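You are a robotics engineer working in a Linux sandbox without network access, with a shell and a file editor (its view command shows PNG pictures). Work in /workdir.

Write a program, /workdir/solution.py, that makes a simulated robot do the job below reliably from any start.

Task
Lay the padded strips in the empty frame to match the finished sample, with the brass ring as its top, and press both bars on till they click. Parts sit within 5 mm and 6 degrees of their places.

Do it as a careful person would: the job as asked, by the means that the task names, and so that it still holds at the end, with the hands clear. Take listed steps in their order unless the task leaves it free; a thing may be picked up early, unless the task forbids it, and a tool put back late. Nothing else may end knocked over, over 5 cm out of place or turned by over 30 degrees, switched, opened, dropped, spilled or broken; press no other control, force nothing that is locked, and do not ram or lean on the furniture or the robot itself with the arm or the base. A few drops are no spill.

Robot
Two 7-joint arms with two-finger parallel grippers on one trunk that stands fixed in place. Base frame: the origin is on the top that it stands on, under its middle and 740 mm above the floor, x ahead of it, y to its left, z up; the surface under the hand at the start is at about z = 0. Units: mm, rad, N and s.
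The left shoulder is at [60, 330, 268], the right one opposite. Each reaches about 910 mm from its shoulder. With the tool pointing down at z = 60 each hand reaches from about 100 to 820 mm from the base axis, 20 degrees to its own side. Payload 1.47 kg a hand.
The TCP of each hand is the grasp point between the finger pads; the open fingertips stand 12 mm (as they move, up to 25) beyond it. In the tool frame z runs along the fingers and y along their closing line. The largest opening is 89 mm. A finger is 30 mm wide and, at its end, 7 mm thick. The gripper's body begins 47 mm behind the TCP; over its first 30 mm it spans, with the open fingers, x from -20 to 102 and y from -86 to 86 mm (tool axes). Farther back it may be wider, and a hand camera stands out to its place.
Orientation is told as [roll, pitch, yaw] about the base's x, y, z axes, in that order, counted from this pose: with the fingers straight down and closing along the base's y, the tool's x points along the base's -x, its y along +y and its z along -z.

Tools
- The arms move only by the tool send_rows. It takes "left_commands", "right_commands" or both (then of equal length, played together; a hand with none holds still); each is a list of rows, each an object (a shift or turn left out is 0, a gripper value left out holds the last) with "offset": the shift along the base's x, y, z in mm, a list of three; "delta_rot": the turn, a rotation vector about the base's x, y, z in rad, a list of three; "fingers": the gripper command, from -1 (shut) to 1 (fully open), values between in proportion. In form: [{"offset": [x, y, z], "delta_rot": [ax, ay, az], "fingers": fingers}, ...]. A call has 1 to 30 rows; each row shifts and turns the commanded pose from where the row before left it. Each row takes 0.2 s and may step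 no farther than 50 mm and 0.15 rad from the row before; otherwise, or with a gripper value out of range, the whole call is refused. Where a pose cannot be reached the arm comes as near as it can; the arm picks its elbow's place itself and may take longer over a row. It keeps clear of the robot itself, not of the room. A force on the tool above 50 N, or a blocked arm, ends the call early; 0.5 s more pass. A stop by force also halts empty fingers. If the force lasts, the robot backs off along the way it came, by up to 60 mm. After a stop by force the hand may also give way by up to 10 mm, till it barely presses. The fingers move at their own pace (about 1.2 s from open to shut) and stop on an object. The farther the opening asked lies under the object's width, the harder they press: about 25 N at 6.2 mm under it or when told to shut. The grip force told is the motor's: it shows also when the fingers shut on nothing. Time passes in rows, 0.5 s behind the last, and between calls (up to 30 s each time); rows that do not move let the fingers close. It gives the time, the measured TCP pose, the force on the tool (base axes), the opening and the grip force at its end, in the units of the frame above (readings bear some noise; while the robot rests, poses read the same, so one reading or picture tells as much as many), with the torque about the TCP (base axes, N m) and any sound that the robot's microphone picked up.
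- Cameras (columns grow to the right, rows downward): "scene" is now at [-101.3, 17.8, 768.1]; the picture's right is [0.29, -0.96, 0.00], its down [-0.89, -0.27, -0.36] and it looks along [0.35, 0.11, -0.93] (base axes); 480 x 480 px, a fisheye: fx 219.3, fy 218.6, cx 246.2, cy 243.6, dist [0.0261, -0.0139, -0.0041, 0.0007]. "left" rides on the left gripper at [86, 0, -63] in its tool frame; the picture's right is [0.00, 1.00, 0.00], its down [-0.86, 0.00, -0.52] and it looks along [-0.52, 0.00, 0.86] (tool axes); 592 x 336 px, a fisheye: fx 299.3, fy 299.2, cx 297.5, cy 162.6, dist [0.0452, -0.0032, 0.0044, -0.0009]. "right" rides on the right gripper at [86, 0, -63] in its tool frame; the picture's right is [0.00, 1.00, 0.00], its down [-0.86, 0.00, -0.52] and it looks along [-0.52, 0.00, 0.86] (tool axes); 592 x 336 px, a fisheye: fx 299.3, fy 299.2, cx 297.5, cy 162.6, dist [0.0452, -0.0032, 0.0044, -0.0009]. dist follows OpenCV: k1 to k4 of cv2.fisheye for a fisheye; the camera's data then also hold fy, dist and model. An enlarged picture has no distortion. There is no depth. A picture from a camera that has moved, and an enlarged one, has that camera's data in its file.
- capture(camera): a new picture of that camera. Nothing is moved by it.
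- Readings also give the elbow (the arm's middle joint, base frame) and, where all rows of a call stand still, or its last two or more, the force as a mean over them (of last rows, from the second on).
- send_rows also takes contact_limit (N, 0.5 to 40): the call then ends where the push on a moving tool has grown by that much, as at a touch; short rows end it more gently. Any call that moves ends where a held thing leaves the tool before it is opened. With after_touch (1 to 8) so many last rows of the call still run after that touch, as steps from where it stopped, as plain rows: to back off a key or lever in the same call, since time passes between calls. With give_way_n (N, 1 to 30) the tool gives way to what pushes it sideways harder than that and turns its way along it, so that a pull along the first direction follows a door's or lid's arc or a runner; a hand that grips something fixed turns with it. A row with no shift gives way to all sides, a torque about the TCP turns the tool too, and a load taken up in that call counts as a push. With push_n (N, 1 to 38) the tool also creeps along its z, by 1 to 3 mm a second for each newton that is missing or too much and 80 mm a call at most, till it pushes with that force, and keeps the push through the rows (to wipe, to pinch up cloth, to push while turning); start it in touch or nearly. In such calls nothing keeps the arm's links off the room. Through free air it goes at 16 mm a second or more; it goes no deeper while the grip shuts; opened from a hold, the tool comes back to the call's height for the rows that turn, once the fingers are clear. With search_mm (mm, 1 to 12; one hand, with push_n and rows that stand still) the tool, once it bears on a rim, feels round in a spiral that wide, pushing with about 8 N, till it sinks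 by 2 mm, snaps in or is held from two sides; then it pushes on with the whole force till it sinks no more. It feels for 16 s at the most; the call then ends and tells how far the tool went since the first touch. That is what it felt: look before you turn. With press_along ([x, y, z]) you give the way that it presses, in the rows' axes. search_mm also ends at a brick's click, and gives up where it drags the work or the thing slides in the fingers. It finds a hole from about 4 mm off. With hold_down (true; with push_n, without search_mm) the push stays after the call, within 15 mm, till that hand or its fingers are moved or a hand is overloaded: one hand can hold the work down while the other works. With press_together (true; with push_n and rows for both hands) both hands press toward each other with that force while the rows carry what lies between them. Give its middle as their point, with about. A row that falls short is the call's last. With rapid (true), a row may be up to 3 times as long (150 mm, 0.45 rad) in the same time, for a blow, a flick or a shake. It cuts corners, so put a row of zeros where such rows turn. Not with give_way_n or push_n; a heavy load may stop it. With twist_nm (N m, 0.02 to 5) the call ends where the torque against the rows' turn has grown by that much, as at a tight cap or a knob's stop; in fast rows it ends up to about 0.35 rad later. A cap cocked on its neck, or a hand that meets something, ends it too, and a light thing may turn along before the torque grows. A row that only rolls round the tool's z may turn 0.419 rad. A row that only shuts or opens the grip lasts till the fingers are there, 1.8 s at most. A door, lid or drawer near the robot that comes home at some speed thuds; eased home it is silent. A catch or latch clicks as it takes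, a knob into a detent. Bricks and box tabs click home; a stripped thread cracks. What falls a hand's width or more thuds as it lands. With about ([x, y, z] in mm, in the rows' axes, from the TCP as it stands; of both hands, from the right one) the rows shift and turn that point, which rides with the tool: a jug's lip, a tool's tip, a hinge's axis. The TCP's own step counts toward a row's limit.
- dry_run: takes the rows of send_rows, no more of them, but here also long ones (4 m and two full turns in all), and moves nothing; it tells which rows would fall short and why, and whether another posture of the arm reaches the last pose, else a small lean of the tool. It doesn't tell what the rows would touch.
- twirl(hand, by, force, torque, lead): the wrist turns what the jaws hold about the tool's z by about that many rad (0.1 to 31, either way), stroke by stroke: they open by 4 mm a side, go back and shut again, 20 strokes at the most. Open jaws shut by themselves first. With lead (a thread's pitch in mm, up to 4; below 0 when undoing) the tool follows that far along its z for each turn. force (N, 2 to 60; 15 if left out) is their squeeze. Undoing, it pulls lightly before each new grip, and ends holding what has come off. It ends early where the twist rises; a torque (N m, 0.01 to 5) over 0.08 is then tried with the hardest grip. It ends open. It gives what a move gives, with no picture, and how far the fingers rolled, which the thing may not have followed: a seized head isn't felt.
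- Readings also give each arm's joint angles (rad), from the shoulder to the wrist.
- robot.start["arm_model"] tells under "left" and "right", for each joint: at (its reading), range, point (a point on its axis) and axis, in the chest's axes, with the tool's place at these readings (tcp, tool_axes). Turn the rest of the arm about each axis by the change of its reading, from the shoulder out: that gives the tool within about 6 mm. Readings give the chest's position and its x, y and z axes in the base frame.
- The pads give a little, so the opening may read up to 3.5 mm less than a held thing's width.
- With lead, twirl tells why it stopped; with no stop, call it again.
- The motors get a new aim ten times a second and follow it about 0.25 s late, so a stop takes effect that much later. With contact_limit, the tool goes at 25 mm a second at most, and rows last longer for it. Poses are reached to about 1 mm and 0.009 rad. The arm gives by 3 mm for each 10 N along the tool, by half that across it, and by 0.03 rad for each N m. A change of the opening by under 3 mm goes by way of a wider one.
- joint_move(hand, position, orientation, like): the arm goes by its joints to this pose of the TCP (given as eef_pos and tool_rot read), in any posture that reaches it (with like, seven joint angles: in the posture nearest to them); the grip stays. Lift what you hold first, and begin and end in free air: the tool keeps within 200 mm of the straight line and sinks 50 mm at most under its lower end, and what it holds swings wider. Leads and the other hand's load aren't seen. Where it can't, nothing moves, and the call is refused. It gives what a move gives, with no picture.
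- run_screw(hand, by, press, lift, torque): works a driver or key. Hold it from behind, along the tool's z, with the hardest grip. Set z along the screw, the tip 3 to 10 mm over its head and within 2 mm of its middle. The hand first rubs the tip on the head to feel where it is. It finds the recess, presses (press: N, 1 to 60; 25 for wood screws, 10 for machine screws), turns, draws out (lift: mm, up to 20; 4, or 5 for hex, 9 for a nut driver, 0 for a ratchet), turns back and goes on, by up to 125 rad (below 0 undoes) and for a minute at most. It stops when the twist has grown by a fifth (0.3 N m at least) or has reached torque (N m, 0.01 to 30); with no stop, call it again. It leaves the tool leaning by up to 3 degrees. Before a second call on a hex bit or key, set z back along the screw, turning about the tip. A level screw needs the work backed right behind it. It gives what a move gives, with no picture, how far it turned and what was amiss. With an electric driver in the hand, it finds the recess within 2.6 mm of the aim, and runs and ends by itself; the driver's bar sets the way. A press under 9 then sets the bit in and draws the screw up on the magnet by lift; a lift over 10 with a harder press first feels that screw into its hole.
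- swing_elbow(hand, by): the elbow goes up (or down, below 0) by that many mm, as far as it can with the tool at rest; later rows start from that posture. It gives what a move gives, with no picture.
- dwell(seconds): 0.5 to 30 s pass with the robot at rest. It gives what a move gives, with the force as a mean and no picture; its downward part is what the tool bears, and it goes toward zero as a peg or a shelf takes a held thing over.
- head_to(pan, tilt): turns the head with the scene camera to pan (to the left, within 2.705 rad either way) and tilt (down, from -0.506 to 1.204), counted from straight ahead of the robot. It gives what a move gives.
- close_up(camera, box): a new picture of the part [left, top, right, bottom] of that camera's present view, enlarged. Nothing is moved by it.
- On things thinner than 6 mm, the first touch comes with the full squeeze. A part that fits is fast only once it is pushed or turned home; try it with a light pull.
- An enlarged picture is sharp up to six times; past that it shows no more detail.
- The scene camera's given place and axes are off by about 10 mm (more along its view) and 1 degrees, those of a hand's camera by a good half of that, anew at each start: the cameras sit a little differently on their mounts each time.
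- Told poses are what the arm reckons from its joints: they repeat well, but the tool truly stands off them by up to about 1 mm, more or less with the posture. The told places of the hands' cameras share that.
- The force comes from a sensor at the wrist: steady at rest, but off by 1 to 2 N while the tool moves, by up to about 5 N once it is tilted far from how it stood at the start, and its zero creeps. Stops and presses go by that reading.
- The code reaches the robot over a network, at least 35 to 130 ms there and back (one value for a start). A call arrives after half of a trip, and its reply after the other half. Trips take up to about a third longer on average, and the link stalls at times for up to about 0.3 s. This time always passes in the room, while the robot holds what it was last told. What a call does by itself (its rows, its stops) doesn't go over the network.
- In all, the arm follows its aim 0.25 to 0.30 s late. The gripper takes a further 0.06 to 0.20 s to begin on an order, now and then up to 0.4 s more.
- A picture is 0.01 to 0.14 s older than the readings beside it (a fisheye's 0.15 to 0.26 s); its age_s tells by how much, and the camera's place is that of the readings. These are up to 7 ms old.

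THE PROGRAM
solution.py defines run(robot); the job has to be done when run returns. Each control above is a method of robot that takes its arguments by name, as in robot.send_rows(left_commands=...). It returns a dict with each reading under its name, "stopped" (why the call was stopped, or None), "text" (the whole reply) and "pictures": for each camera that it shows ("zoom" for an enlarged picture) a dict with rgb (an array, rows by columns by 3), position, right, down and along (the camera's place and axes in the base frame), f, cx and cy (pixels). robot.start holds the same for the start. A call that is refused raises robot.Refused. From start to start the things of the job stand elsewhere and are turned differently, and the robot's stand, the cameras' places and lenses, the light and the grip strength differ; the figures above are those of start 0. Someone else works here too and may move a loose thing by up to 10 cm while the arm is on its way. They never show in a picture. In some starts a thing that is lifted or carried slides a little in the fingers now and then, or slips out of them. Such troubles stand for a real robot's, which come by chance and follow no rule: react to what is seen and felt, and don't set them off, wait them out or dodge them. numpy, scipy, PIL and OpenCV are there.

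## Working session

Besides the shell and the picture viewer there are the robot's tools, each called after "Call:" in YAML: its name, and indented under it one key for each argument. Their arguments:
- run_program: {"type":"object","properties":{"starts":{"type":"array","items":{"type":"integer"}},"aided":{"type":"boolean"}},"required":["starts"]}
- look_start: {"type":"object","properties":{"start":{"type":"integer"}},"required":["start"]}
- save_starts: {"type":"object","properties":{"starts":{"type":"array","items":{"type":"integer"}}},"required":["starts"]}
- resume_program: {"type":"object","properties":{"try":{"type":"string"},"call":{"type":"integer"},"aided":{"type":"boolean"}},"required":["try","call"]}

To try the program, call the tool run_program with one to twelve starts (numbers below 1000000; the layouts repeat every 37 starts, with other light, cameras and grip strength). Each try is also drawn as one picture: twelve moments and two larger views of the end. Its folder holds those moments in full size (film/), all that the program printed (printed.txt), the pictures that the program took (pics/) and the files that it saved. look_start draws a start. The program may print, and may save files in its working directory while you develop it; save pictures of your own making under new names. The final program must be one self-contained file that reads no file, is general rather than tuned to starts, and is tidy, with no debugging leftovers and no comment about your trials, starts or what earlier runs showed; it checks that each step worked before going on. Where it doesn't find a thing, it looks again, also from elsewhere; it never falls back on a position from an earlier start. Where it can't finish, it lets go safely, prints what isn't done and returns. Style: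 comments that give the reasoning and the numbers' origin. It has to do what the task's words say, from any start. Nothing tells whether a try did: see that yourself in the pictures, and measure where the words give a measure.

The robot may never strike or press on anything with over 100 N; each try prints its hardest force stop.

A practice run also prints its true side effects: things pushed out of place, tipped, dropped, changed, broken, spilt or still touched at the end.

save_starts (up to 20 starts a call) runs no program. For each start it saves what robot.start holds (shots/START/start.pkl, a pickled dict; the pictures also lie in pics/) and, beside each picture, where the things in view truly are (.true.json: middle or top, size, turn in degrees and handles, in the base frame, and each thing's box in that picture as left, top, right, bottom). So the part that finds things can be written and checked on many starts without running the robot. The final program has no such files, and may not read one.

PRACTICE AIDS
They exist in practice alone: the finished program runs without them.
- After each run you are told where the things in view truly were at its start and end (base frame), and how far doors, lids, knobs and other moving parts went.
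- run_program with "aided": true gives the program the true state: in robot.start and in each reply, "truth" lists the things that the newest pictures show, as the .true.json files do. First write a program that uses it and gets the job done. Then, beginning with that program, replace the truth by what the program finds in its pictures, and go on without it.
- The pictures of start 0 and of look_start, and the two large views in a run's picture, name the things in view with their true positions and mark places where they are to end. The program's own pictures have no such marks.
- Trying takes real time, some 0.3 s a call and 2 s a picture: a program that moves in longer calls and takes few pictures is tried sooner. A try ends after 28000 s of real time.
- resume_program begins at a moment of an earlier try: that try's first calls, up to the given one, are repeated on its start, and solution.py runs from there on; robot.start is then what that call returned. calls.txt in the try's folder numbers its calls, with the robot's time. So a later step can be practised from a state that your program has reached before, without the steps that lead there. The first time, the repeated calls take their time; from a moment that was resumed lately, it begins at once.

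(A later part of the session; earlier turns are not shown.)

```bash
cd /workdir && cat src/a_base.py src/b_arm.py
```

```text
"""Lays a log-cabin patchwork of padded strips in a frame and presses its two bars on.

Units are mm, rad, N and s; places are in the robot's base frame unless a name says otherwise.

The frame has about a millimetre of play, while the arm stops up to a millimetre off its aim.
So no strip is aimed straight into its slot: each is held by its top edge, lowered a little
off its place, slid against what already lies there, and only then let go.
"""
import copy
import itertools
from dataclasses import dataclass

import cv2
import numpy as np
from scipy.ndimage import gaussian_filter
from scipy.optimize import linear_sum_assignment, minimize
from scipy.sparse.csgraph import dijkstra
from scipy.spatial.transform import Rotation
from scipy.stats import theilslopes

X, Y, Z = np.eye(3)
HANDS = ("left", "right")

# The tool's axes with the fingers straight down and no turn, as the task defines them.
DOWN = np.diag([-1.0, 1.0, -1.0])


class Trouble(Exception):
    """A step didn't work; the caller looks again and tries another way."""


class Refusal(Trouble):
    """The robot refused a call, so nothing has moved."""


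class Cornered(Trouble):
    """No hand can grip the part where it lies."""


# A picture that shows next to nothing can also leave a fit without anything to go by.
FAILURES = (Trouble, ValueError, IndexError, cv2.error)


# ---------------------------------------------------------------------------- geometry

def turn(axis, angle):
    """The rotation matrix about a unit axis."""
    return cv2.Rodrigues(np.asarray(axis, float) * angle)[0]


def rotvec(R):
    return Rotation.from_matrix(R).as_rotvec()


def unit(v):
    return v / np.linalg.norm(v, axis=-1, keepdims=True)


def wrap(angle):
    return (angle + np.pi) % (2 * np.pi) - np.pi


class Pose:
    """A place p and axes R (as columns)."""

    def __init__(self, p=(0, 0, 0), R=None):
        self.p = np.array(p, float)
        self.R = np.eye(3) if R is None else np.array(R, float)

    @staticmethod
    def flat(x, y, z, yaw):
        return Pose((x, y, z), turn(Z, yaw))

    def __matmul__(self, other):
        return Pose(self(other.p), self.R @ other.R)

    def __call__(self, points):
        return np.asarray(points, float) @ self.R.T + self.p

    def inv(self):
        return Pose(-self.R.T @ self.p, self.R.T)

    def shifted(self, by):
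        return Pose(self.p + by, self.R)

    def nudged(self, six):
        """Shifted along and turned about its own axes."""
        return self @ Pose(six[:3], turn(six[3:], 1.0))

    @property
    def yaw(self):
        return np.arctan2(self.R[1, 0], self.R[0, 0])


def box_points(low, high, count=2):
    """A grid through a box; with count 2, its corners."""
    return np.array(list(itertools.product(*np.linspace(low, high, count).T)))


# Directions all round, which stand for a ball's surface.
BALL = unit(box_points((-1, -1, -1), (1, 1, 1), 4))
# The same for the eighth of a ball that rounds a corner.
ROUNDING = unit(np.vstack([np.eye(3), [(1, 1, 1)], *itertools.permutations((0.87, 0.5, 0))]))


def box_distance(points, low, high):
    """Signed distance of points from a box that lies along their axes."""
    d = np.maximum(np.subtract(low, points), np.subtract(points, high))
    return np.linalg.norm(np.maximum(d, 0), axis=-1) + np.minimum(d.max(-1), 0)


def solve(residuals, x, spread, rounds=3, noise=0.5):
    """Gauss-Newton from x that heeds little what lies far out (Cauchy weights).

    Each unknown is believed to lie within its spread of zero. Errors along an edge go
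    together, so all the points count only as much as 40 independent ones would.
    """
    x, spread = np.array(x, float), np.asarray(spread, float)
    for _ in range(rounds):
        r = residuals(x)
        J = np.stack([(residuals(x + step) - r) / 1e-3 for step in np.diag(spread * 1e-3)], 1)
        scale = max(noise, np.median(np.abs(r))) * 2
        w = 40 / len(r) / noise ** 2 / (1 + (r / scale) ** 2)
        x -= spread * np.linalg.solve(J.T * w @ J + np.eye(len(x)), J.T * w @ r + x / spread)
    return x


# ---------------------------------------------------------------------------- the parts

# Sizes measured on the parts; heights count from the table.
WIDE, HIGH, SQUARE = 20.0, 18.0, 32.0   # a strip's width and height; the middle patch's side
PLATE, INSET = 1.5, 2.0                 # its backing's thickness, and how far that stands back
FLOOR, RAIL, TRAY = 6.0, 14.0, 8.0      # the frame's felt, the top of its rails, a tray's top
INNER, OUTER = 96.6, 112.4              # half the frame's width inside and outside its rails
RING = 126.0                            # from the frame's middle to the ring's
PEG_ALONG, PEG_ACROSS = 82.0, 104.5     # the four pegs, on the ring's rail and the one opposite
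PEG = 8.0                               # how far they stand up from the rails
BAR = (225.0, 26.0, 18.0)               # a bar's length, its cap's width, its height
STEM, CAP = 14.4, 6.0                   # the width of a bar's stem and its cap's thickness
CLUTTER = 36.0                          # nothing loose on the table stands higher


class Part:
    """A strip or a bar. Its own x runs along it, its z toward its padded face or cap."""

    def __init__(self, colour, size, slot):
        self.colour, self.size, self.slot = colour, np.array(size, float), slot
        self.half = self.size / 2
        self.is_bar = colour == "brown"
        self.pose = None       # where it was last seen
        self.done = False
        self.mirages = []      # places where a closer look showed something else or nothing
        self.failed = []       # grasps that the arm didn't get into
        self.misfits = 0       # how often it didn't go into its place
        self.doubts = 0        # how often a look at it wasn't believed; each makes the next milder
        self.misgrips = 0      # how often in a row the fingers found another width than they should
        self.fell = False      # it may lie any way up
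        self.not_up = None     # the axis that a grip showed isn't the upright one
        # Each is a rounded body on a plain foot: the cap on the stem, the pad on the backing.
        x, y, z = self.half
        if self.is_bar:
            self.waist, radius, foot = z - CAP, 1.5, (x - 1, STEM / 2)
        else:
            self.waist, radius, foot = PLATE - z, 3.0, (x - INSET, y - INSET)
        self.foot = box_points((-foot[0], -foot[1], -z), (*foot, self.waist))
        core = box_points((radius - x, radius - y, self.waist + radius), self.half - radius)
        signs = box_points((-1, -1, -1), (1, 1, 1))
        self.body = (core[:, None] + radius * signs[:, None] * ROUNDING).reshape(-1, 3)

    def __str__(self):
        return "a bar" if self.is_bar else f"the {self.colour} piece of {self.size[0]:.0f} mm"

    def resting(self, x, y, R, ground):
        """Its pose with the axes R when it rests on the ground."""
        return Pose((x, y, ground + self.half @ np.abs(R[2])), R)


# ---------------------------------------------------------------------------- the arms

# Straight up, an arm is out of the other's way and hides little from the scene camera.
PARKED = np.array([0.8, -0.1, 0.0, 0.6, 0.0, 0.5, 0.0])

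# The links as chains of balls, read off pictures of the arm standing straight up:
# the joint that carries it, from, to (from the shoulder, y toward the other arm) and radius.
LINKS = [(1, (0, 0, 0), (0, 10, 0), 55), (2, (0, 75, 0), (0, 60, 100), 52),
         (2, (0, 60, 100), (0, 0, 170), 50), (3, (0, 0, 170), (52, 0, 293), 52),
         (4, (52, -70, 293), (-25, -65, 320), 48), (4, (-25, -65, 320), (-25, -30, 430), 46),
         (4, (-25, -30, 430), (-25, 0, 500), 46), (5, (-25, 0, 500), (-25, -10, 635), 45),
         (5, (-25, -10, 635), (-25, -50, 635), 45), (6, (-25, 0, 635), (-101, 0, 635), 45),
         (6, (-101, 0, 635), (-101, 0, 740), 42)]


def chain(a, b, radius):
    """Balls (x, y, z, radius) along a line, no farther apart than their radius."""
    count = int(np.linalg.norm(np.subtract(b, a)) / radius) + 2
    return np.linspace((*a, radius), (*b, radius), count)


# The scene camera's pole, with its foot and the bracket above that.
POLE = np.vstack([chain((0, 0, 5), (0, 0, 30), 48), chain((0, 0, 60), (0, 0, 100), 30),
                  chain((-50, 0, 102), (45, 0, 102), 26), chain((0, 0, 120), (-130, 0, 760), 22)])


NO_LOAD = np.zeros((0, 4))


def fingertip(opening):
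    """How far the tips stand beyond the TCP: each finger swings on a link of 55 mm."""
    return np.sqrt(55 ** 2 - ((opening - 18) / 2) ** 2) - 30.04


def straight_down(tool):
    """The tool's axes if it pointed straight down with its fingers closing the same way."""
    return turn(Z, np.arctan2(-tool.R[0, 1], tool.R[1, 1])) @ DOWN


def hand_balls(opening):
    """The gripper with its camera as balls in the tool's axes."""
    tip, y = fingertip(opening), opening / 2
    balls = [(0, 0, -75, 35), (0, 0, -110, 40), (88, 0, -68, 18), (55, 0, -85, 20),
             (-38, 0, -90, 20)]
    for s in (1, -1):
        balls += [(x, s * (y + 3.5), tip - 3.5, 3.5) for x in (-11.5, 0, 11.5)]
        balls += [(x, s * (y + 7), tip - 24, 7) for x in (-8, 8)]
        balls += [(0, s * (y + 14), tip - 45, 14), (0, s * (y + 26), -50, 16)]
    return np.array(balls, float)


def ball_gaps(a, b):
    """For each set of balls in a, the least gap to any ball in b."""
    apart = np.sqrt(np.maximum((a[..., :3] ** 2).sum(-1)[..., None] + (b[:, :3] ** 2).sum(-1)
                               - 2 * a[..., :3] @ b[:, :3].T, 0))
    return (apart - a[..., 3:] - b[:, 3]).min((-1, -2))


def box_gaps(balls, boxes):
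    """For each set of balls, the least gap to any of the boxes (pose, low, high)."""
    gaps = [(box_distance(pose.inv()(balls[..., :3]), low, high) - balls[..., 3]).min(-1)
            for pose, low, high in boxes]
    return np.min(gaps + [np.full(balls.shape[:-2], 1e3)], 0)


class Arm:
    """One arm: what it can reach, what it would meet, and its moves."""

    def __init__(self, robot, hand, readings, furniture):
        self.robot, self.hand, self.readings, self.furniture = robot, hand, readings, furniture
        model = robot.start["arm_model"][hand]
        chest = Pose(robot.start["chest position"], np.array(robot.start["chest axes"]).T)
        self.limits = np.array(model["range"]).T
        self.points, self.axes = chest(model["point"]), unit(np.array(model["axis"]) @ chest.R.T)
        self.tcp = chest @ Pose(model["tcp"], np.array(model["tool_axes"]).T)
        # The model is told for the start's angles; move it to where all angles are zero.
        R, p = self.links(-np.array([model["at"]]))
        self.points = np.einsum("ijk,ik->ij", R[0, :7], self.points) + p[0, :7]
        self.axes = np.einsum("ijk,ik->ij", R[0, :7], self.axes)
        self.tcp = Pose(p[0, 7], R[0, 7]) @ self.tcp
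        self.shoulder = self.points[0]
        inward = (1, -np.sign(self.shoulder[1]), 1)
        chains = [chain(self.shoulder + np.multiply(a, inward),
                        self.shoulder + np.multiply(b, inward), r) for _, a, b, r in LINKS]
        self.link_balls = np.vstack(chains)
        self.link_of = np.concatenate([[link[0]] * len(c) for link, c in zip(LINKS, chains)])
        self.column = chain((*self.shoulder[:2], 45), self.shoulder, 50)
        self.foot = np.array([(*(self.shoulder * (1, 1, 0) + 50 * turn(Z, a) @ X), 14)
                              for a in np.arange(0, 2 * np.pi, np.pi / 8)])
        self.other = None
        self.mount = np.zeros(6)      # the correction of its camera's told place
        self.tip_error = 0.0          # how much farther its tips reach than the camera says
        self.load = NO_LOAD           # what it carries, as balls in the tool's axes
        self.clicks = 0               # how many the microphone has picked up during its moves
        self.aim = self.pose          # the pose last commanded; rows count from there

    @property
    def pose(self):
        R = Rotation.from_euler("xyz", self.readings[self.hand + "_tool_rot"]).as_matrix()
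        return Pose(self.readings[self.hand + "_eef_pos"], R @ DOWN)

    @property
    def q(self):
        return np.array(self.readings[self.hand + "_joint angles"])

    @property
    def opening(self):
        return float(np.clip(self.readings[self.hand + "_gripper_width"], 0, 89))

    @property
    def force(self):
        return np.array(self.readings[self.hand + "_ft_force"])

    def links(self, q):
        """How each link is turned and shifted from the zero posture, for many postures."""
        R, p = [np.tile(np.eye(3), (len(q), 1, 1))], [np.zeros((len(q), 3))]
        for point, axis, angle in zip(self.points, self.axes, q.T):
            K, angle = np.cross(np.eye(3), axis), angle[:, None, None]
            step = np.eye(3) + np.sin(angle) * K + (1 - np.cos(angle)) * (K @ K)
            p.append(p[-1] + np.einsum("nij,nj->ni", R[-1], point - step @ point))
            R.append(R[-1] @ step)
        return np.stack(R, 1), np.stack(p, 1)

    def tool_at(self, q):
        R, p = self.links(q[None])
        return Pose(p[0, 7], R[0, 7]) @ self.tcp

    def postures(self, poses):
        """Joint angles for each pose with the elbow upright, and whether they reach it well."""
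        goal_p, goal_R = np.array([t.p for t in poses]), np.array([t.R for t in poses])
        out = goal_p - 200 * goal_R[:, :, 2] - self.shoulder
        bearing = np.arctan2(out[:, 1], out[:, 0])
        yaw = np.arctan2(-goal_R[:, 0, 1], goal_R[:, 1, 1])
        q = np.tile([0, 0.3, 0, 1.8, 0, 1.0, 0], (len(poses), 1))
        q[:, 0], q[:, 6] = np.sign(self.axes[0, 2]) * np.array([bearing,
                                                                wrap(np.pi - yaw + bearing)])
        for _ in range(22):
            R, p = self.links(q)
            tcp = R[:, 7] @ self.tcp.p + p[:, 7]
            twist = np.cross(R[:, 7] @ self.tcp.R, goal_R, axis=1).sum(2) / 2
            error = np.hstack([(goal_p - tcp) / 300, twist])
            axes = np.einsum("nijk,ik->nij", R[:, :7], self.axes)
            levers = tcp[:, None] - np.einsum("nijk,ik->nij", R[:, :7], self.points) - p[:, :7]
            Jt = np.concatenate([np.cross(axes, levers) / 300, axes], 2)
            Jt[:, 2] = 0
            step = (Jt @ np.linalg.solve(Jt.transpose(0, 2, 1) @ Jt + 1e-3 * np.eye(6),
                                         error[..., None]))[..., 0]
            q += step / np.maximum(np.abs(step).max(1, keepdims=True) / 0.4, 1)
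        q[:, 6] = wrap(q[:, 6])
        # Close to a joint's end or with a straight arm, rows make the elbow swing far out.
        room = np.minimum(q - self.limits[0], self.limits[1] - q)
        return q, ((np.abs(error).max(1) < 1e-3) & (room.min(1) > 0.12) & (room[:, 6] > 0.2)
                   & (q[:, 3] > 0.62) & (np.abs(q[:, 4]) < 2))

    def balls(self, q, opening, load=None):
        """The balls of the links and those of the hand with its load, for many postures."""
        R, p = self.links(q)
        hand = np.vstack([hand_balls(opening), self.load if load is None else load])
        links = np.einsum("nijk,ik->nij", R[:, self.link_of], self.link_balls[:, :3])
        in_hand = self.tcp(hand[:, :3]) @ R[:, 7].transpose(0, 2, 1) + p[:, 7:]
        return [np.dstack([centres, np.tile(radii, (len(q), 1))]) for centres, radii in
                ((links + p[:, self.link_of], self.link_balls[:, 3]), (in_hand, hand[:, 3]))]

    def body(self, q=None):
        links, hand = self.balls((self.q if q is None else q)[None], self.opening)
        return np.vstack([self.foot, self.column, links[0], hand[0]])

    def clearance(self, q, opening, load=None):
        """The gap to the furniture and to the robot itself, with the other arm parked."""
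        links, hand = self.balls(q, opening, load)
        moving = np.concatenate([links, hand], 1)
        forearm = np.concatenate([links[:, self.link_of >= 5], hand], 1)
        # The controller keeps a hand 15 to 38 mm off the arms' columns, by how it is turned.
        # What lies between these counts as only just clear.
        column = np.minimum(ball_gaps(forearm, self.column), ball_gaps(moving, self.other.column))
        # The furniture is known from the scene camera only, to about 10 mm.
        return np.min([box_gaps(moving, self.furniture) - 10,
                       np.maximum(column - 38, (column - 15) / 10), ball_gaps(hand, self.foot),
                       ball_gaps(moving, np.vstack([POLE, self.other.body(PARKED)])) - 8,
                       (links[..., 2] - links[..., 3]).min(1) - CLUTTER], 0)

    def feasible(self, poses, opening, load=None):
        q, reached = self.postures(poses)
        gaps = np.full(len(q), -1e3)
        if reached.any():
            gaps[reached] = self.clearance(q[reached], opening, load)
        return q, gaps

    def call(self, control, **arguments):
        try:
            reply = getattr(self.robot, control)(**arguments)
        except self.robot.Refused as why:
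            raise Refusal(f"{control} was refused: {why}") from None
        self.readings.update(reply)
        self.clicks += any(line.startswith("heard") and ("snap" in line or "click" in line)
                           for line in reply["text"].splitlines())
        return reply

    def move(self, *poses, opening=None, step=30.0, **options):
        """In straight lines through the poses, step mm a row; the fingers move meanwhile."""
        rows, last = [], self.aim
        for pose in poses:
            shift, twist = pose.p - last.p, rotvec(pose.R @ last.R.T)
            count = int(max(np.linalg.norm(shift) / step, np.linalg.norm(twist) / 0.1)) + 1
            rows += [{"offset": (shift / count).tolist(), "delta_rot": (twist / count).tolist()}
                     for _ in range(count)]
            last = pose
        if opening is not None:
            rows[0]["fingers"] = opening / 44.5 - 1
        reply = self.call("send_rows", **{self.hand + "_commands": rows}, **options)
        strayed = np.linalg.norm(self.pose.p - last.p) > 4
        self.aim = self.pose if reply["stopped"] or strayed else last
        if not options and (reply["stopped"] or strayed):
            raise Trouble(f"the {self.hand} arm fell short: {reply['stopped']}")
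        return reply

    def feel(self, pose, newtons=4.0, step=4.0):
        """Slowly to the pose, stopping at a touch; tells whether it got there freely."""
        reply = self.move(pose, step=step, contact_limit=newtons)
        return not reply["stopped"] and np.linalg.norm(self.pose.p - pose.p) < 3

    def settle(self, pose, within=0.35):
        """The joints stick about a millimetre short of their aim, so it aims past by the miss."""
        rest = self.force
        for _ in range(3):
            shift, twist = pose.p - self.pose.p, rotvec(pose.R @ self.pose.R.T)
            if (max(np.abs(shift).max(), 80 * np.abs(twist).max()) < within
                    or np.linalg.norm(self.force - rest) > 5):
                break
            self.move(Pose(self.aim.p + shift, turn(twist, 1.0) @ self.aim.R))

    def grip(self, opening):
        self.call("send_rows", **{self.hand + "_commands": [{"fingers": opening / 44.5 - 1}]})

    def passable(self, a, b, margin):
        """Whether the joints can go straight from a to b, no nearer to things than at its ends."""
        q = np.linspace(a, b, int(np.abs(b - a).max() / 0.04) + 2)
        gaps, hand = self.clearance(q, self.opening), self.balls(q, self.opening)[1]
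        heights = (hand[..., 2] - hand[..., 3]).min(1)
        R, p = self.links(q)
        tcp = R[:, 7] @ self.tcp.p + p[:, 7]
        # The last two are joint_move's own bounds of 200 and 50 mm, with a margin.
        return (gaps.min() > min(margin, gaps[0], gaps[-1]) - 2
                and heights.min() > min(CLUTTER + 10, heights[0], heights[-1]) - 2
                and np.linalg.norm(tcp - np.linspace(tcp[0], tcp[-1], len(q)), axis=1).max() < 180
                and tcp[:, 2].min() > min(tcp[0, 2], tcp[-1, 2]) - 40)

    def stopovers(self, goal, many):
        """Postures above and beside the straight way to goal, to go round by."""
        straight, nodes = np.linspace(self.q, goal, 3 if many else 5), []
        for q in straight:
            out = (self.tool_at(q).p - self.shoulder) * (1, 1, 0)
            spots = [out, 380 * unit(out)]
            if many:
                # Drawn in or swung aside, a long part has room to turn clear of the easel.
                spots += [270 * unit(out)] + [0.85 * turn(Z, a) @ out for a in (0.3, -0.3)]
            found, reached = self.postures([
                Pose.flat(*(self.shoulder + spot)[:2], z, np.pi + np.arctan2(spot[1], spot[0]))
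                @ Pose(R=DOWN) for spot in spots for z in (125, 210, 360)])
            nodes += [(*posture[:6], wrist) for posture in found[reached]
                      for wrist in (straight[:, 6] if many else q[6:])]
        nodes = np.array([PARKED, *nodes])
        return nodes[self.clearance(nodes, self.opening) > 10]

    def route(self, goal, refused, many, margin):
        """The postures on the quickest free way to goal, or None; low ways are preferred."""
        if not refused and self.passable(self.q, goal, margin):
            return [goal]
        nodes = np.vstack([self.q, goal, self.stopovers(goal, many)])
        heights = np.array([self.tool_at(n).p[2] for n in nodes])
        # Seconds at 0.8 rad/s and one for each stop; a dropped part falls less from a low way.
        cost = np.abs(nodes[:, None] - nodes).max(-1) / 0.8 + 1 + heights / 200
        for leg in refused:
            cost[np.ix_(*(np.abs(nodes - end).max(1) < 0.15 for end in leg))] = np.inf
        checked = set()
        while True:
            total, before = dijkstra(cost, indices=0, return_predecessors=True)
            if np.isinf(total[1]):
                return None
            way = [1]
            while way[0]:
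                way.insert(0, before[way[0]])
            # A blocked way is most often blocked near its ends, so those legs are tried first.
            legs = list(zip(way, way[1:]))
            for leg in legs[-1:] + legs[:-1]:
                if leg not in checked and not self.passable(*nodes[list(leg)], margin):
                    cost[leg] = np.inf
                    break
                checked.add(leg)
            else:
                return list(nodes[way[1:]])

    def joint_move(self, q, pose=None):
        pose = pose or self.tool_at(q)
        rpy = Rotation.from_matrix(pose.R @ DOWN).as_euler("xyz")
        reply = self.call("joint_move", hand=self.hand, position=pose.p.tolist(),
                          orientation=rpy.tolist(), like=q.tolist())
        self.aim = self.pose if reply["stopped"] else pose
        if reply["stopped"]:
            raise Trouble(f"the {self.hand} arm was stopped: {reply['stopped']}")

    def go(self, goal, pose=None):
        """By a free way to the posture goal; round another way where a leg is refused."""
        refused = []
        while True:
            way = (self.route(goal, refused, False, 15) or self.route(goal, refused, True, 15)
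                   or self.route(goal, refused, True, 0))
            if way is None:
                raise Trouble(f"the {self.hand} arm finds no free way")
            try:
                for k, q in enumerate(way, 1):
                    self.joint_move(q, pose if k == len(way) else None)
                return
            except Refusal:
                refused.append((self.q, q))
                note("refused", self.pose, self.tool_at(q), q=self.q * 10, to=q * 10)
                if len(refused) == 3:
                    raise

    def park(self):
        if np.abs(self.q - PARKED)[:6].max() > 0.25:
            self.go(np.append(PARKED[:6], self.q[6] / 2))

    def travel(self, pose):
        """To the pose through free air, once the other arm is out of the way."""
        self.other.park()
        q, reached = self.postures([pose])
        if not reached[0]:
            raise Trouble(f"the {self.hand} arm can't reach {pose.p.round()}")
        self.go(q[0], pose)

    def look(self):
        """A picture from the hand, without what the fingers and the robot's own body hide."""
        # A picture is up to 0.26 s old, so the arm must have stood still for that long.
        self.call("dwell", seconds=0.5)
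        view = View(self.robot.capture(camera=self.hand)["pictures"][self.hand], self.mount)
        y, tip = self.opening / 2, fingertip(self.opening)
        for s, (x, thick, back) in itertools.product((1, -1), ((16, 9, -1), (16, 19, 16),
                                                               (18, 30, 36), (20, 45, 52))):
            view.block_box(self.pose, (-x, s * (y - 0.5), -45), (x, s * (y + thick), tip - back))
        body = np.vstack([POLE, self.foot, self.column, self.other.foot, self.other.column])
        view.block_balls(body[:, :3], body[:, 3])
        return view
```

```bash
cd /workdir && sed -n 1,500p src/e_job.py
```

```text
# ---------------------------------------------------------------------------- the job

DEPTH = 5.5       # how far the tips reach down a strip's sides; it drops that far when let go
ASIDE = 3.5       # how far off its place a strip is lowered: more than all errors together
OVERRUN = 0.4     # how far past its place it is slid, which closes up the ones before it
TIPPED = 1.0      # a strip on its side falls onto its backing from atan(9 / 10) = 0.73 rad on
HOVER = 112.0     # from this height the hand's camera sees all four rails
SNAP = 1.5        # how far a bar sinks as it clicks, felt with the fingertips
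DIP = 8.0         # in a tight gap, how much lower one end is held than the middle
STEPS = 24        # allowed for one part; it needs two, and two more each time it is put down
TOP = FLOOR + HIGH


@dataclass
class Grasp:
    arm: Arm
    part: Part
    tool: Pose
    held: Pose      # the part in the tool's axes
    width: float
    direct: bool    # held like this, the part can go straight to its place
    slid: bool = False    # it may hang lower or more aslant than held says
    tries: int = 0        # how often it has set out for its place in this hold


def upright(pose):
    return pose.R[2, 2] > 0.75


def load_of(part, held):
    """A held part as balls in the tool's axes."""
    radius = part.half[2] + 2
    ends = held([(radius - 2 - part.half[0], 0, 0), (part.half[0] + 2 - radius, 0, 0)])
    return chain(*ends, radius)


def kind(part):
    """White and cream pass into each other with the light; their lengths tell them apart."""
    return "white" if part.colour in CHECKS else part.colour


def near_any(point, places):
    return any(np.linalg.norm((point - place)[:2]) < 28 for place in places)


def lifted(tool, by):
    """Drawn back along the fingers."""
    return tool.shifted(-by * tool.R[:, 2])


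class Job:
    def __init__(self, robot):
        self.robot, self.readings, self.furniture = robot, dict(robot.start), []
        self.arms = [Arm(robot, hand, self.readings, self.furniture) for hand in HANDS]
        self.arms[0].other, self.arms[1].other = self.arms[::-1]
        self.scene_mount = np.zeros(6)
        self.frame = self.sample = self.lay = self.chart = self.holding = None
        self.parts, self.ready = [], False

    # ------------------------------------------------------------------------ finding things

    def scene(self, box=None):
        if box is None:
            return View(self.robot.capture(camera="scene")["pictures"]["scene"], self.scene_mount)
        reply = self.robot.close_up(camera="scene", box=[int(np.clip(v, 0, 480)) for v in box])
        return View(reply["pictures"]["zoom"], self.scene_mount)

    def block_sample(self, view):
        view.block_box(self.sample, (-130, -150, -50), (130, 150, 20))

    def read_the_sample(self):
        """Looks up the pattern, enlarged so that its seams show."""
        for pan in (0.0, 0.3, -0.3):
            # At this tilt the picture's middle rows hold the whole table and the easel.
            self.robot.head_to(pan=pan, tilt=1.1)
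            self.robot.dwell(seconds=0.5)
            u, v = find_sample(self.scene())
            found = read_sample(self.scene((u - 45, v - 45, u + 45, v + 45)))
            if found:
                break
        else:
            raise Trouble("the sample can't be made out")
        if pan:
            self.robot.head_to(pan=0.0, tilt=1.1)
            self.robot.dwell(seconds=0.5)
        self.sample, self.lay, colours = found
        self.parts = []
        for n, x, y, length, along_x in cabin():
            along = self.lay @ (X if along_x else Y)
            slot = Pose(self.lay @ (x, y, FLOOR + HIGH / 2), np.array([along, np.cross(Z, along), Z]).T)
            self.parts.append(Part(colours[n], (length, WIDE if n else SQUARE, HIGH), slot))
        for side in (1, -1):
            self.parts.append(Part("brown", BAR, Pose((0, side * PEG_ACROSS, RAIL + BAR[2] / 2))))

    def survey(self):
        """Charts the table from the scene camera, with both arms out of the way."""
        for arm in self.arms:
            arm.park()
        views = [self.scene(box) for box in ((50, 135, 260, 345), (146, 120, 346, 320),
                                             (232, 135, 442, 345))]
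        body = np.vstack([POLE] + [arm.body() for arm in self.arms])
        for view in views:
            view.block_balls(body[:, :3], body[:, 3] + 8)
            self.block_sample(view)
        self.chart = Chart(views, (-40, -1020), (820, 1020))
        # The easel: the leaning sample with all behind it, and the ledge that it stands on.
        foot = Pose.flat(*self.sample.p[:2], 0, np.arctan2(*self.sample.R[1::-1, 0]))
        self.furniture[:] = self.chart.find_walls() + [
            (self.sample, (-118, -125, -200), (118, 145, 8)), (foot, (-105, -75, 0), (105, 150, 35))]

    def calibrate(self, arm):
        """Finds the hand camera's true place, and with it the frame's; then feels for the felt."""
        for _ in range(3):
            bearing = np.arctan2(*(self.frame.p - arm.shoulder)[1::-1])
            views, turns = [], (0.5, 1.7, 2.9, 4.1, 5.5)
            for k, psi in enumerate(turns):
                z = (215, 150)[k % 2]
                # The camera's axis leans 0.55 rad back toward the tool from 86 mm beside it.
                poses = [Pose.flat(*self.frame.p[:2], z, bearing + psi + more)
                         @ Pose(X * (86 - 0.42 * (z + 50)), DOWN) for more in (0, 0.25, -0.25)]
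                poses = [p.shifted(-back * turn(Z, bearing) @ X) for back in (0, 50, 100) for p in poses]
                good = np.flatnonzero(arm.feasible(poses, arm.opening)[1] > 10)
                if len(good):
                    arm.travel(poses[good[0]])
                    views.append(arm.look())
                    if len(views) == 1:
                        self.spot_frame(views[0])
            found = len(views) >= 3 and fit_mount(views, self.frame)
            if found:
                arm.mount, self.frame = found
                break
            self.survey()
            self.spot_frame(self.chart)
        else:
            raise Trouble(f"the {arm.hand} hand's views of the frame don't agree")
        R = turn(Z, -0.3) @ straight_down(arm.pose)
        poses = [Pose(self.frame.p + (FLOOR + fingertip(0)) * Z + back * turn(Z, bearing) @ X, R)
                 for back in (0, -60, 60)]
        good = np.flatnonzero(arm.feasible(poses, 0)[1] > 5)
        if len(good):
            touch = poses[good[0]]
            arm.travel(lifted(touch, 70))
            arm.move(lifted(touch, 10), opening=0)
            arm.grip(0)
            if not arm.feel(lifted(touch, -4), 2.5, step=1.5):
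                arm.tip_error = np.clip(arm.pose.p[2] - touch.p[2], -2.5, 2.5)
            arm.move(lifted(touch, 90), opening=34)

    def spot_frame(self, source):
        """Finds the frame roughly in a chart or a view, wherever it lies there."""
        if isinstance(source, View):
            self.block_sample(source)
            source = Chart([source], self.frame.p[:2] - 260, self.frame.p[:2] + 260)
        found = source.find_frame()
        if found is None:
            return False
        frame, ring_seen = found
        if not ring_seen:
            if self.frame is None:
                return False
            quarters = np.round(wrap(self.frame.yaw - frame.yaw) / (np.pi / 2))
            frame = slid(frame, (0, 0, quarters * np.pi / 2))
        self.frame = frame
        return True

    def check_frame(self, arm, view):
        """Measures the frame anew: sliding strips in shifts it, and someone may have moved it."""
        covered = [np.sign(p.slot.p[1]) for p in self.parts if p.is_bar and p.done]
        found = fit_frame(view, self.frame, covered)
        if found is None:
            poses = [arm.pose.shifted((0, 0, up)) for up in (120, 70)]
            for pose, gap in zip(poses, arm.feasible(poses, arm.opening)[1]):
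                if gap > 5:
                    arm.move(pose)
                    self.spot_frame(arm.look())
                    break
            return False
        self.frame = found
        return True

    def blobs(self, chart, colour):
        """The chart's patches of a colour that may be loose parts."""
        # The robot's white feet and what lies behind them could pass for pale cloth.
        allowed = chart.points[..., 0] > 0
        for arm in self.arms:
            allowed &= np.linalg.norm((chart.points - arm.shoulder)[..., :2], axis=-1) > 70
        for pose, low, high in self.furniture:
            allowed &= box_distance(pose.inv()(chart.points), low, high) > 5
        if colour == "brown":
            allowed &= (~chart.within(self.frame, np.array([OUTER, OUTER]), 9)
                        | chart.within(self.frame, np.array([INNER, INNER]), -12))
        if colour == "yellow":
            allowed &= ~chart.within(self.frame @ Pose(Y * RING), np.array([17, 17]))
        for part in self.parts:
            if part.done and kind(part) == colour:
                allowed &= ~chart.within(self.frame @ part.slot, part.half, 7)
        # A strip that fell may show its grey backing.
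        turned_over = colour not in ("white", "brown") and any(
            part.fell and not part.done and kind(part) == colour for part in self.parts)
        return chart.blobs(colour, allowed) + (self.blobs(chart, "white") if turned_over else [])

    def assign(self, chart, parts):
        """Gives these parts the chart's patches that suit their lengths and are no other's."""
        for colour in {kind(part) for part in parts}:
            wanted = [part for part in parts if kind(part) == colour]
            others = [p for p in self.parts if kind(p) == colour and p.pose and p not in wanted]
            blobs = [b for b in self.blobs(chart, colour)
                     if not near_any(b.pose.p, [p.pose.p for p in others if not p.done])]
            # The further columns stand for not being seen: a misfit of 30 mm is as likely.
            cost = np.hstack([np.full((len(wanted), len(blobs)), 99.0), np.full((len(wanted),) * 2, 30.0)])
            for (i, part), (j, blob) in itertools.product(enumerate(wanted), enumerate(blobs)):
                short = part.size[0] - blob.length
                if not near_any(blob.pose.p, part.mirages):
                    cost[i, j] = 12 + short / 10 if blob.cut and short > 12 else abs(short)
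            for i, j in zip(*linear_sum_assignment(cost)):
                if j < len(blobs):
                    wanted[i].pose = Pose(blobs[j].pose.p * (1, 1, 0) + 13 * Z, blobs[j].pose.R)

    def resurvey(self):
        """Finds all loose parts anew; those out of the scene camera's sight keep their places."""
        self.survey()
        loose = [p for p in self.parts if not p.done and (
            p.pose is None or self.chart.seen[self.chart.within(Pose(p.pose.p), p.half)].all())]
        for part in loose:
            part.pose = None
        self.assign(self.chart, loose)

    def search(self, part):
        """Looks with the hands where the scene camera can't, then over all the rest."""
        unseen = np.where(self.chart.seen, 0.02, 1.0) * (self.chart.points[..., 0] > 20)
        for pose, low, high in self.furniture:
            unseen *= box_distance(pose.inv()(self.chart.points), low, high) > 0
        body = np.vstack([POLE[:2]] + [arm.column[:1] - (0, 0, 30, 0) for arm in self.arms])
        unseen *= ball_gaps(np.dstack([self.chart.points, 0 * unseen])[:, :, None], body) > 25
        unseen *= self.chart.within(Pose(self.frame.p * Y), np.array([900, 700]))
        for _ in range(14):
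            worth = cv2.GaussianBlur(unseen, (0, 0), 80 / Chart.CELL)
            target = self.chart.points.reshape(-1, 3)[worth.argmax()]
            unseen[self.chart.within(Pose(target), np.array([40, 40]))] = 0
            try:
                view = self.look_at(target)
            except Trouble:
                continue
            self.block_sample(view)
            missing = [p for p in self.parts if not p.done and p.pose is None]
            self.assign(Chart([view], target[:2] - 280, target[:2] + 280), missing)
            if part.pose:
                return
            near = self.chart.within(Pose(target), np.array([120, 120]), 100)
            unseen[near & view.shows(view.project(self.chart.points))] = 0
        part.mirages.clear()
        raise Trouble(f"{part} is nowhere to be seen")

    def look_at(self, target):
        """A wide view of a place from whichever hand gets there soonest."""
        poses = [Pose.flat(*target[:2], 250, yaw) @ Pose(X * back, DOWN)
                 for back in (-40, -110, -170) for yaw in np.arange(0, 2 * np.pi, np.pi / 6)]
        ways = []
        for arm in self.arms:
            q, gaps = arm.feasible(poses, arm.opening)
            ways += [(np.abs(q[i] - arm.q).max() / 4 + i // 12, arm.hand, i, arm)
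                     for i in np.flatnonzero(gaps > 15)]
        if not ways:
            raise Trouble(f"no hand can look at {target.round()}")
        *_, i, arm = min(ways)
        arm.travel(poses[i])
        return arm.look()

    @staticmethod
    def fit_lying(views, part, pose, spread, **options):
        """The best fit among the ways that a part can lie at the flat pose."""
        # With each way goes how readily it is believed: most parts lie upright.
        ways = [(1.0, np.eye(3)), (0.92, turn(X, np.pi / 2)), (0.92, turn(X, -np.pi / 2)),
                (0.75, turn(X, np.pi))]
        if part.size[0] < 60:
            ways += [(0.8, turn(Y, np.pi / 2)), (0.8, turn(Y, -np.pi / 2))]
        if part.size[0] < 40:
            # So short a piece shows its direction poorly.
            ways = [(belief, turn(Z, k * np.pi / 4) @ R) for belief, R in ways for k in range(4)]
        best = (-1, None)
        for belief, R in ways:
            belief *= 0.5 if np.abs(R[2]).argmax() == part.not_up else 1
            if best[0] < 0.85 * belief:
                guess = part.resting(*pose.p[:2], turn(Z, pose.yaw) @ R, pose.p[2] - HIGH / 2)
                fit = fit_part(views, part, guess, spread, **options)
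                best = max(best, (belief * fit.score, fit), key=lambda b: b[0])
        return best[1]

    def in_frame(self, point):
        return np.abs(self.frame.inv()(point)[:2]).max() < OUTER + 10

    def guesses(self, part, view):
        """Flat poses where the view may show the part, for each of its patches of that colour."""
        around, eye = part.pose.p[:2], view.pose.p
        if self.in_frame(part.pose.p):
            # A bar that lies on a rail makes no patch of its own.
            yield [Pose.flat(*part.pose.p, part.pose.yaw)]
        for blob in self.blobs(Chart([view], around - 240, around + 240), kind(part)):
            short, fell_in = part.size[0] - blob.length, self.in_frame(blob.pose.p)
            if (short < -60 or (short > 45 and not (blob.cut or fell_in))
                    or near_any(blob.pose.p, part.mirages)):
                continue
            # Where only a piece of it shows, that may be either of its ends.
            shifts = (0, short / 2, -short / 2) if short > 12 else (0,)
            # Its middle is half-way up a tray's step, or else it fell on the strips in the frame.
            yield [Pose(eye + (blob.pose(X * shift) - eye) * (eye[2] - z - 3) / (eye[2] - Chart.HEIGHT)
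                        - 3 * Z, blob.pose.R) for z in (13, 33)[:1 + fell_in] for shift in shifts]

    def locate(self, part, view):
        """Finds the part in a hand's view near where it was last seen, telling it by its length."""
        self.block_sample(view)
        found = []
        # Parts bear out 0.7 of their outline or more, chance patches mostly under 0.6.
        need = max(0.45, 0.65 - 0.05 * (part.doubts + len(part.mirages)))
        for guesses in self.guesses(part, view):
            for guess in guesses:
                fit = self.fit_lying([view], part, guess, (8, 4, 1.5, 0.04, 0.04, 0.2), stretch=0.1)
                note("locate", part, fit.pose, length=fit.length, o=fit.outline, e=np.array(fit.ends), f=fit.faces)
                # An end out of view counts for less than one that is found, but doesn't refute.
                sure = fit.score * min(0.6 if end < 0 else end for end in fit.ends)
                if sure > 0.25 and fit.outline > need and abs(fit.length - part.size[0]) < 10:
                    found.append((sure - np.linalg.norm((fit.pose.p - part.pose.p)[:2]) / 1000, fit.pose))
                    if sure > 0.6:
                        break
        if found:
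            part.pose = max(found, key=lambda f: f[0])[1]
        return bool(found)

    # ------------------------------------------------------------------------ taking and moving

    def slot_tools(self, part, held):
        """The tool's poses with the part in its place, either way round."""
        return [self.frame @ part.slot @ Pose(R=turn(Z, a)) @ held.inv() for a in (0, np.pi)]

    def overlooks(self, tool):
        """Poses turned like tool whose camera stands just inside the frame's nearest rail."""
        R = straight_down(tool)
        middle = self.frame.p + 32 * R[:, 0] + HOVER * Z
        toward = (tool.p - middle) * (1, 1, 0)
        return [Pose(middle + share * toward, R) for share in (0, 0.4, 0.8)]

    def way_in(self, arm, part, held):
        """A pose to look at the frame from and the pose that lays the part, or None."""
        ways = []
        for tool in self.slot_tools(part, held):
            # The same hand must reach where it presses the part afterward.
            presses = [Pose(tool.p + tool.R[:, 0] * (held.p[0] + along), tool.R)
                       for along in (0, PEG_ALONG, -PEG_ALONG)[:3 if part.is_bar else 1]]
            poses = self.overlooks(tool) + [tool, lifted(tool, 40)] + presses
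            q, gaps = arm.feasible(poses, part.size[1] + 8, NO_LOAD)
            for i in range(3):
                if min(gaps[3:].min(), gaps[i] - 5) > 0:
                    cost = np.abs(q[i] - arm.q).max() + i + max(0, 25 - gaps[3]) / 10
                    ways.append((cost, poses[i], tool))
        return min(ways, key=lambda way: way[0])[1:] if ways else None

    def best_grasp(self, part, pose=None):
        """The best way to take the part as it lies, from above and across its narrow way."""
        pose = pose or part.pose
        up = np.abs(pose.R[2]).argmax()
        # A part that isn't upright is taken by its face and backing, so that it can be tipped.
        holds = [(pose, 1 if up == 2 else 2)]
        if up == 2 and part.size[0] == part.size[1]:
            holds.append((pose @ Pose.flat(0, 0, 0, np.pi / 2), 1))
        elif up == 2 and part.size[0] < 75:
            holds.append((pose, 0))
        # A bar's hard cap must lie wholly between the pads.
        options, depth = [], CAP + 2 if part.is_bar else DEPTH
        for (pose, closing), flip in itertools.product(holds, (1, -1)):
            z, y = pose.R[:, up] * np.sign(pose.R[2, up]), flip * pose.R[:, closing]
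            top = Pose(pose.p + z * part.half[up], np.array([np.cross(y, z), y, z]).T)
            half, width = part.half[3 - up - closing], part.size[closing]
            # The camera sees 68 mm along a held part on its own side; the end must show.
            best = min(0, 68 - half)
            offsets = {best, *(s * max(0, half - 14) for s in (-1, -0.6, -0.3, 0.3, 0.6, 1))}
            for offset, lean in itertools.product(offsets, (0, 0.3, -0.3, 0.6, -0.6, 0.85, -0.85)):
                tool = lifted(top @ Pose((offset, 0, -depth), turn(Y, lean) @ DOWN), fingertip(width))
                plain = (lean == 0 and closing == 1 and upright(pose)
                         and -0.3 * half <= offset - best <= (half < 50) * 0.3 * half)
                options.append((tool, tool.inv() @ pose, width, plain,
                                abs(offset - best) / 15 + abs(lean) * 10 + 2 * (closing == 0)))
        near = [(p.pose, -p.half, p.half) for p in self.parts if p.pose and p is not part]
        hands = [hand_balls(o[2] + 12) for o in options]
        balls = np.array([np.column_stack([o[0](hand[:, :3]), hand[:, 3]])
                          for o, hand in zip(options, hands)])
        crowding = np.maximum(0, 4 - box_gaps(balls, near)) * 2
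        crowding += 100 * ((balls[..., 2] - balls[..., 3]).min(1) < 2)
        tools, ranked = [o[0] for o in options], []
        for arm in self.arms:
            q, gaps = arm.feasible(tools + [lifted(t, 45) for t in tools], options[0][2] + 12, NO_LOAD)
            gaps = gaps.reshape(2, -1).min(0)
            for i in np.flatnonzero(gaps > 0):
                failed = sum(g.arm is arm and np.linalg.norm(g.tool.p - tools[i].p) < 15
                             and np.trace(g.tool.R.T @ tools[i].R) > 2.96 for g in part.failed)
                cost = (options[i][4] + crowding[i] + 20 * failed + np.abs(q[i] - arm.q).max()
                        + np.interp(gaps[i], (0, 3, 20), (20, 4, 0)) + 2 * (arm.pose.p[2] > 800))
                ranked.append((cost, arm, *options[i][:4]))
        # Putting it down to take it anew is worth a cost of 25.
        best = (80, None)
        for cost, arm, tool, held, width, plain in sorted(ranked, key=lambda r: r[0]):
            if cost >= best[0]:
                break
            direct = plain and self.way_in(arm, part, held) is not None
            if cost + 25 * (not direct) < best[0]:
                best = (cost + 25 * (not direct),
                        Grasp(arm, part, lifted(tool, arm.tip_error), held.shifted(Z * arm.tip_error),
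                              width, direct))
        if best[1] is None:
            raise Cornered(f"no hand can get at {part}")
        return best[1]

    def side_view(self, grasp, opposite=None):
        """A view from above and beside the grasp, which with the one from above gives the height."""
        arm = grasp.arm
        middle = Pose(grasp.tool(grasp.held.p) * (1, 1, 0), straight_down(grasp.tool))
        sides = (1, -1) if opposite is None else [-np.sign(middle.inv()(opposite.pose.p)[1])] * 2
        poses = [middle @ Pose((x, s * y, -z)) for z in (140, 220) for x, y in
                 ((10, 105), (10, 75), (60, 90), (-40, 90), (0, 40), (70, 0), (-30, 0)) for s in sides]
        q, gaps = arm.feasible(poses, arm.opening)
        cost = np.arange(len(poses)) // 2 + np.abs(q - arm.q)[:, :6].max(1) + 100 * (gaps < 10)
        if cost.min() > 100:
            return self.look_at(middle.p)
        arm.travel(poses[cost.argmin()])
        return arm.look()

    def find(self, part):
        """Looks ever more widely until a hand's view shows the part; gives that view."""
        for _ in range(5):
            if part.pose is None:
                self.search(part)
            for wide in (False, True):
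                try:
                    view = (self.look_at(part.pose.p) if wide
                            else self.side_view(self.best_grasp(part)))
                except Trouble as why:
                    print(why)
                    continue
                if self.locate(part, view):
                    return view
            part.mirages.append(part.pose.p)
            part.pose = None
            self.resurvey()
        raise Trouble(f"{part} isn't where it seemed to be")

    def measure(self, part):
        """Finds just how the part lies, and tells whether both its ends were seen."""
        views = [self.find(part)]
        grasp = self.best_grasp(part)
        self.approach(grasp, part)
        views.append(grasp.arm.look())
        spread = (6, 4, 5, 0.15, 0.12, 0.1)
        grounds = (FLOOR, RAIL, TOP) if self.in_frame(part.pose.p) else (0, TRAY)
        while True:
            fit = levelled(views, part, fit_part(views, part, part.pose, spread, (5, 3, 1.5)), grounds)
            if fit.score < 0.75 or not upright(fit.pose) or part.not_up is not None:
                along = part.pose.R[:, 0] if abs(part.pose.R[2, 0]) < 0.7 else part.pose.R[:, 1]
                flat = Pose.flat(*fit.pose.p, np.arctan2(along[1], along[0]))
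                fit = self.fit_lying(views, part, flat, spread, reaches=(6, 4, 2.5, 1.5))
                fit = levelled(views, part, fit, grounds)
            note("fit", part, fit.pose, o=fit.outline, e=np.array(fit.ends), f=fit.faces, truth=true_of(part, fit.pose))
            dump("fit", views, part, part.pose)
            if fit.score < 0.45:
                part.doubts += 1
                if part.doubts % 2 == 0:
                    part.mirages.append(part.pose.p)
                raise Trouble(f"the views of {part} don't agree")
            part.pose = fit.pose
            if len(views) > 2 or (upright(fit.pose) and min(fit.ends) > 0.5):
                break
            # A look from the other side shows a hidden end, and which side is the backing.
            views.append(self.side_view(self.best_grasp(part), opposite=views[0]))
        if any(0 <= end < 0.4 for end in fit.ends):
            part.mirages.append(part.pose.p)
            raise Trouble(f"what was taken for {part} has another length")
        return min(fit.ends) > 0

    def take(self, part):
        """Grips the part and lifts it clear, unless it lies in its place."""
        whole = self.measure(part)
        grasp = self.best_grasp(part)
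        # With an end hidden it could be the other strip of its colour: it's put out in the open.
        arm, grasp.direct = grasp.arm, grasp.direct and whole
        self.approach(grasp, part)
        off = (self.frame @ part.slot).inv() @ part.pose
        if upright(off) and np.abs(off.p).max() < 3 and abs(np.sin(off.yaw)) < 0.04:
            self.press_home(arm, part, arm.clicks)
            return
        if not arm.feel(grasp.tool):
            part.failed.append(grasp)
            raise Trouble(f"the fingers didn't get down beside {part}")
        arm.settle(grasp.tool, 0.6)
        arm.grip(0)
        note("grip", arm.hand, arm.pose, want=grasp.tool.p, width=arm.opening, direct=grasp.direct)
        # The opening reads about 0.2 mm under the size, so it tells a strip's width from its height.
        gripped, part.not_up = arm.opening, None
        if abs(gripped + 0.2 - grasp.width) > (1.0 if grasp.width < 21 else 2.0):
            part.misgrips += 1
            if part.misgrips < 2 or gripped < STEM - 2:
```

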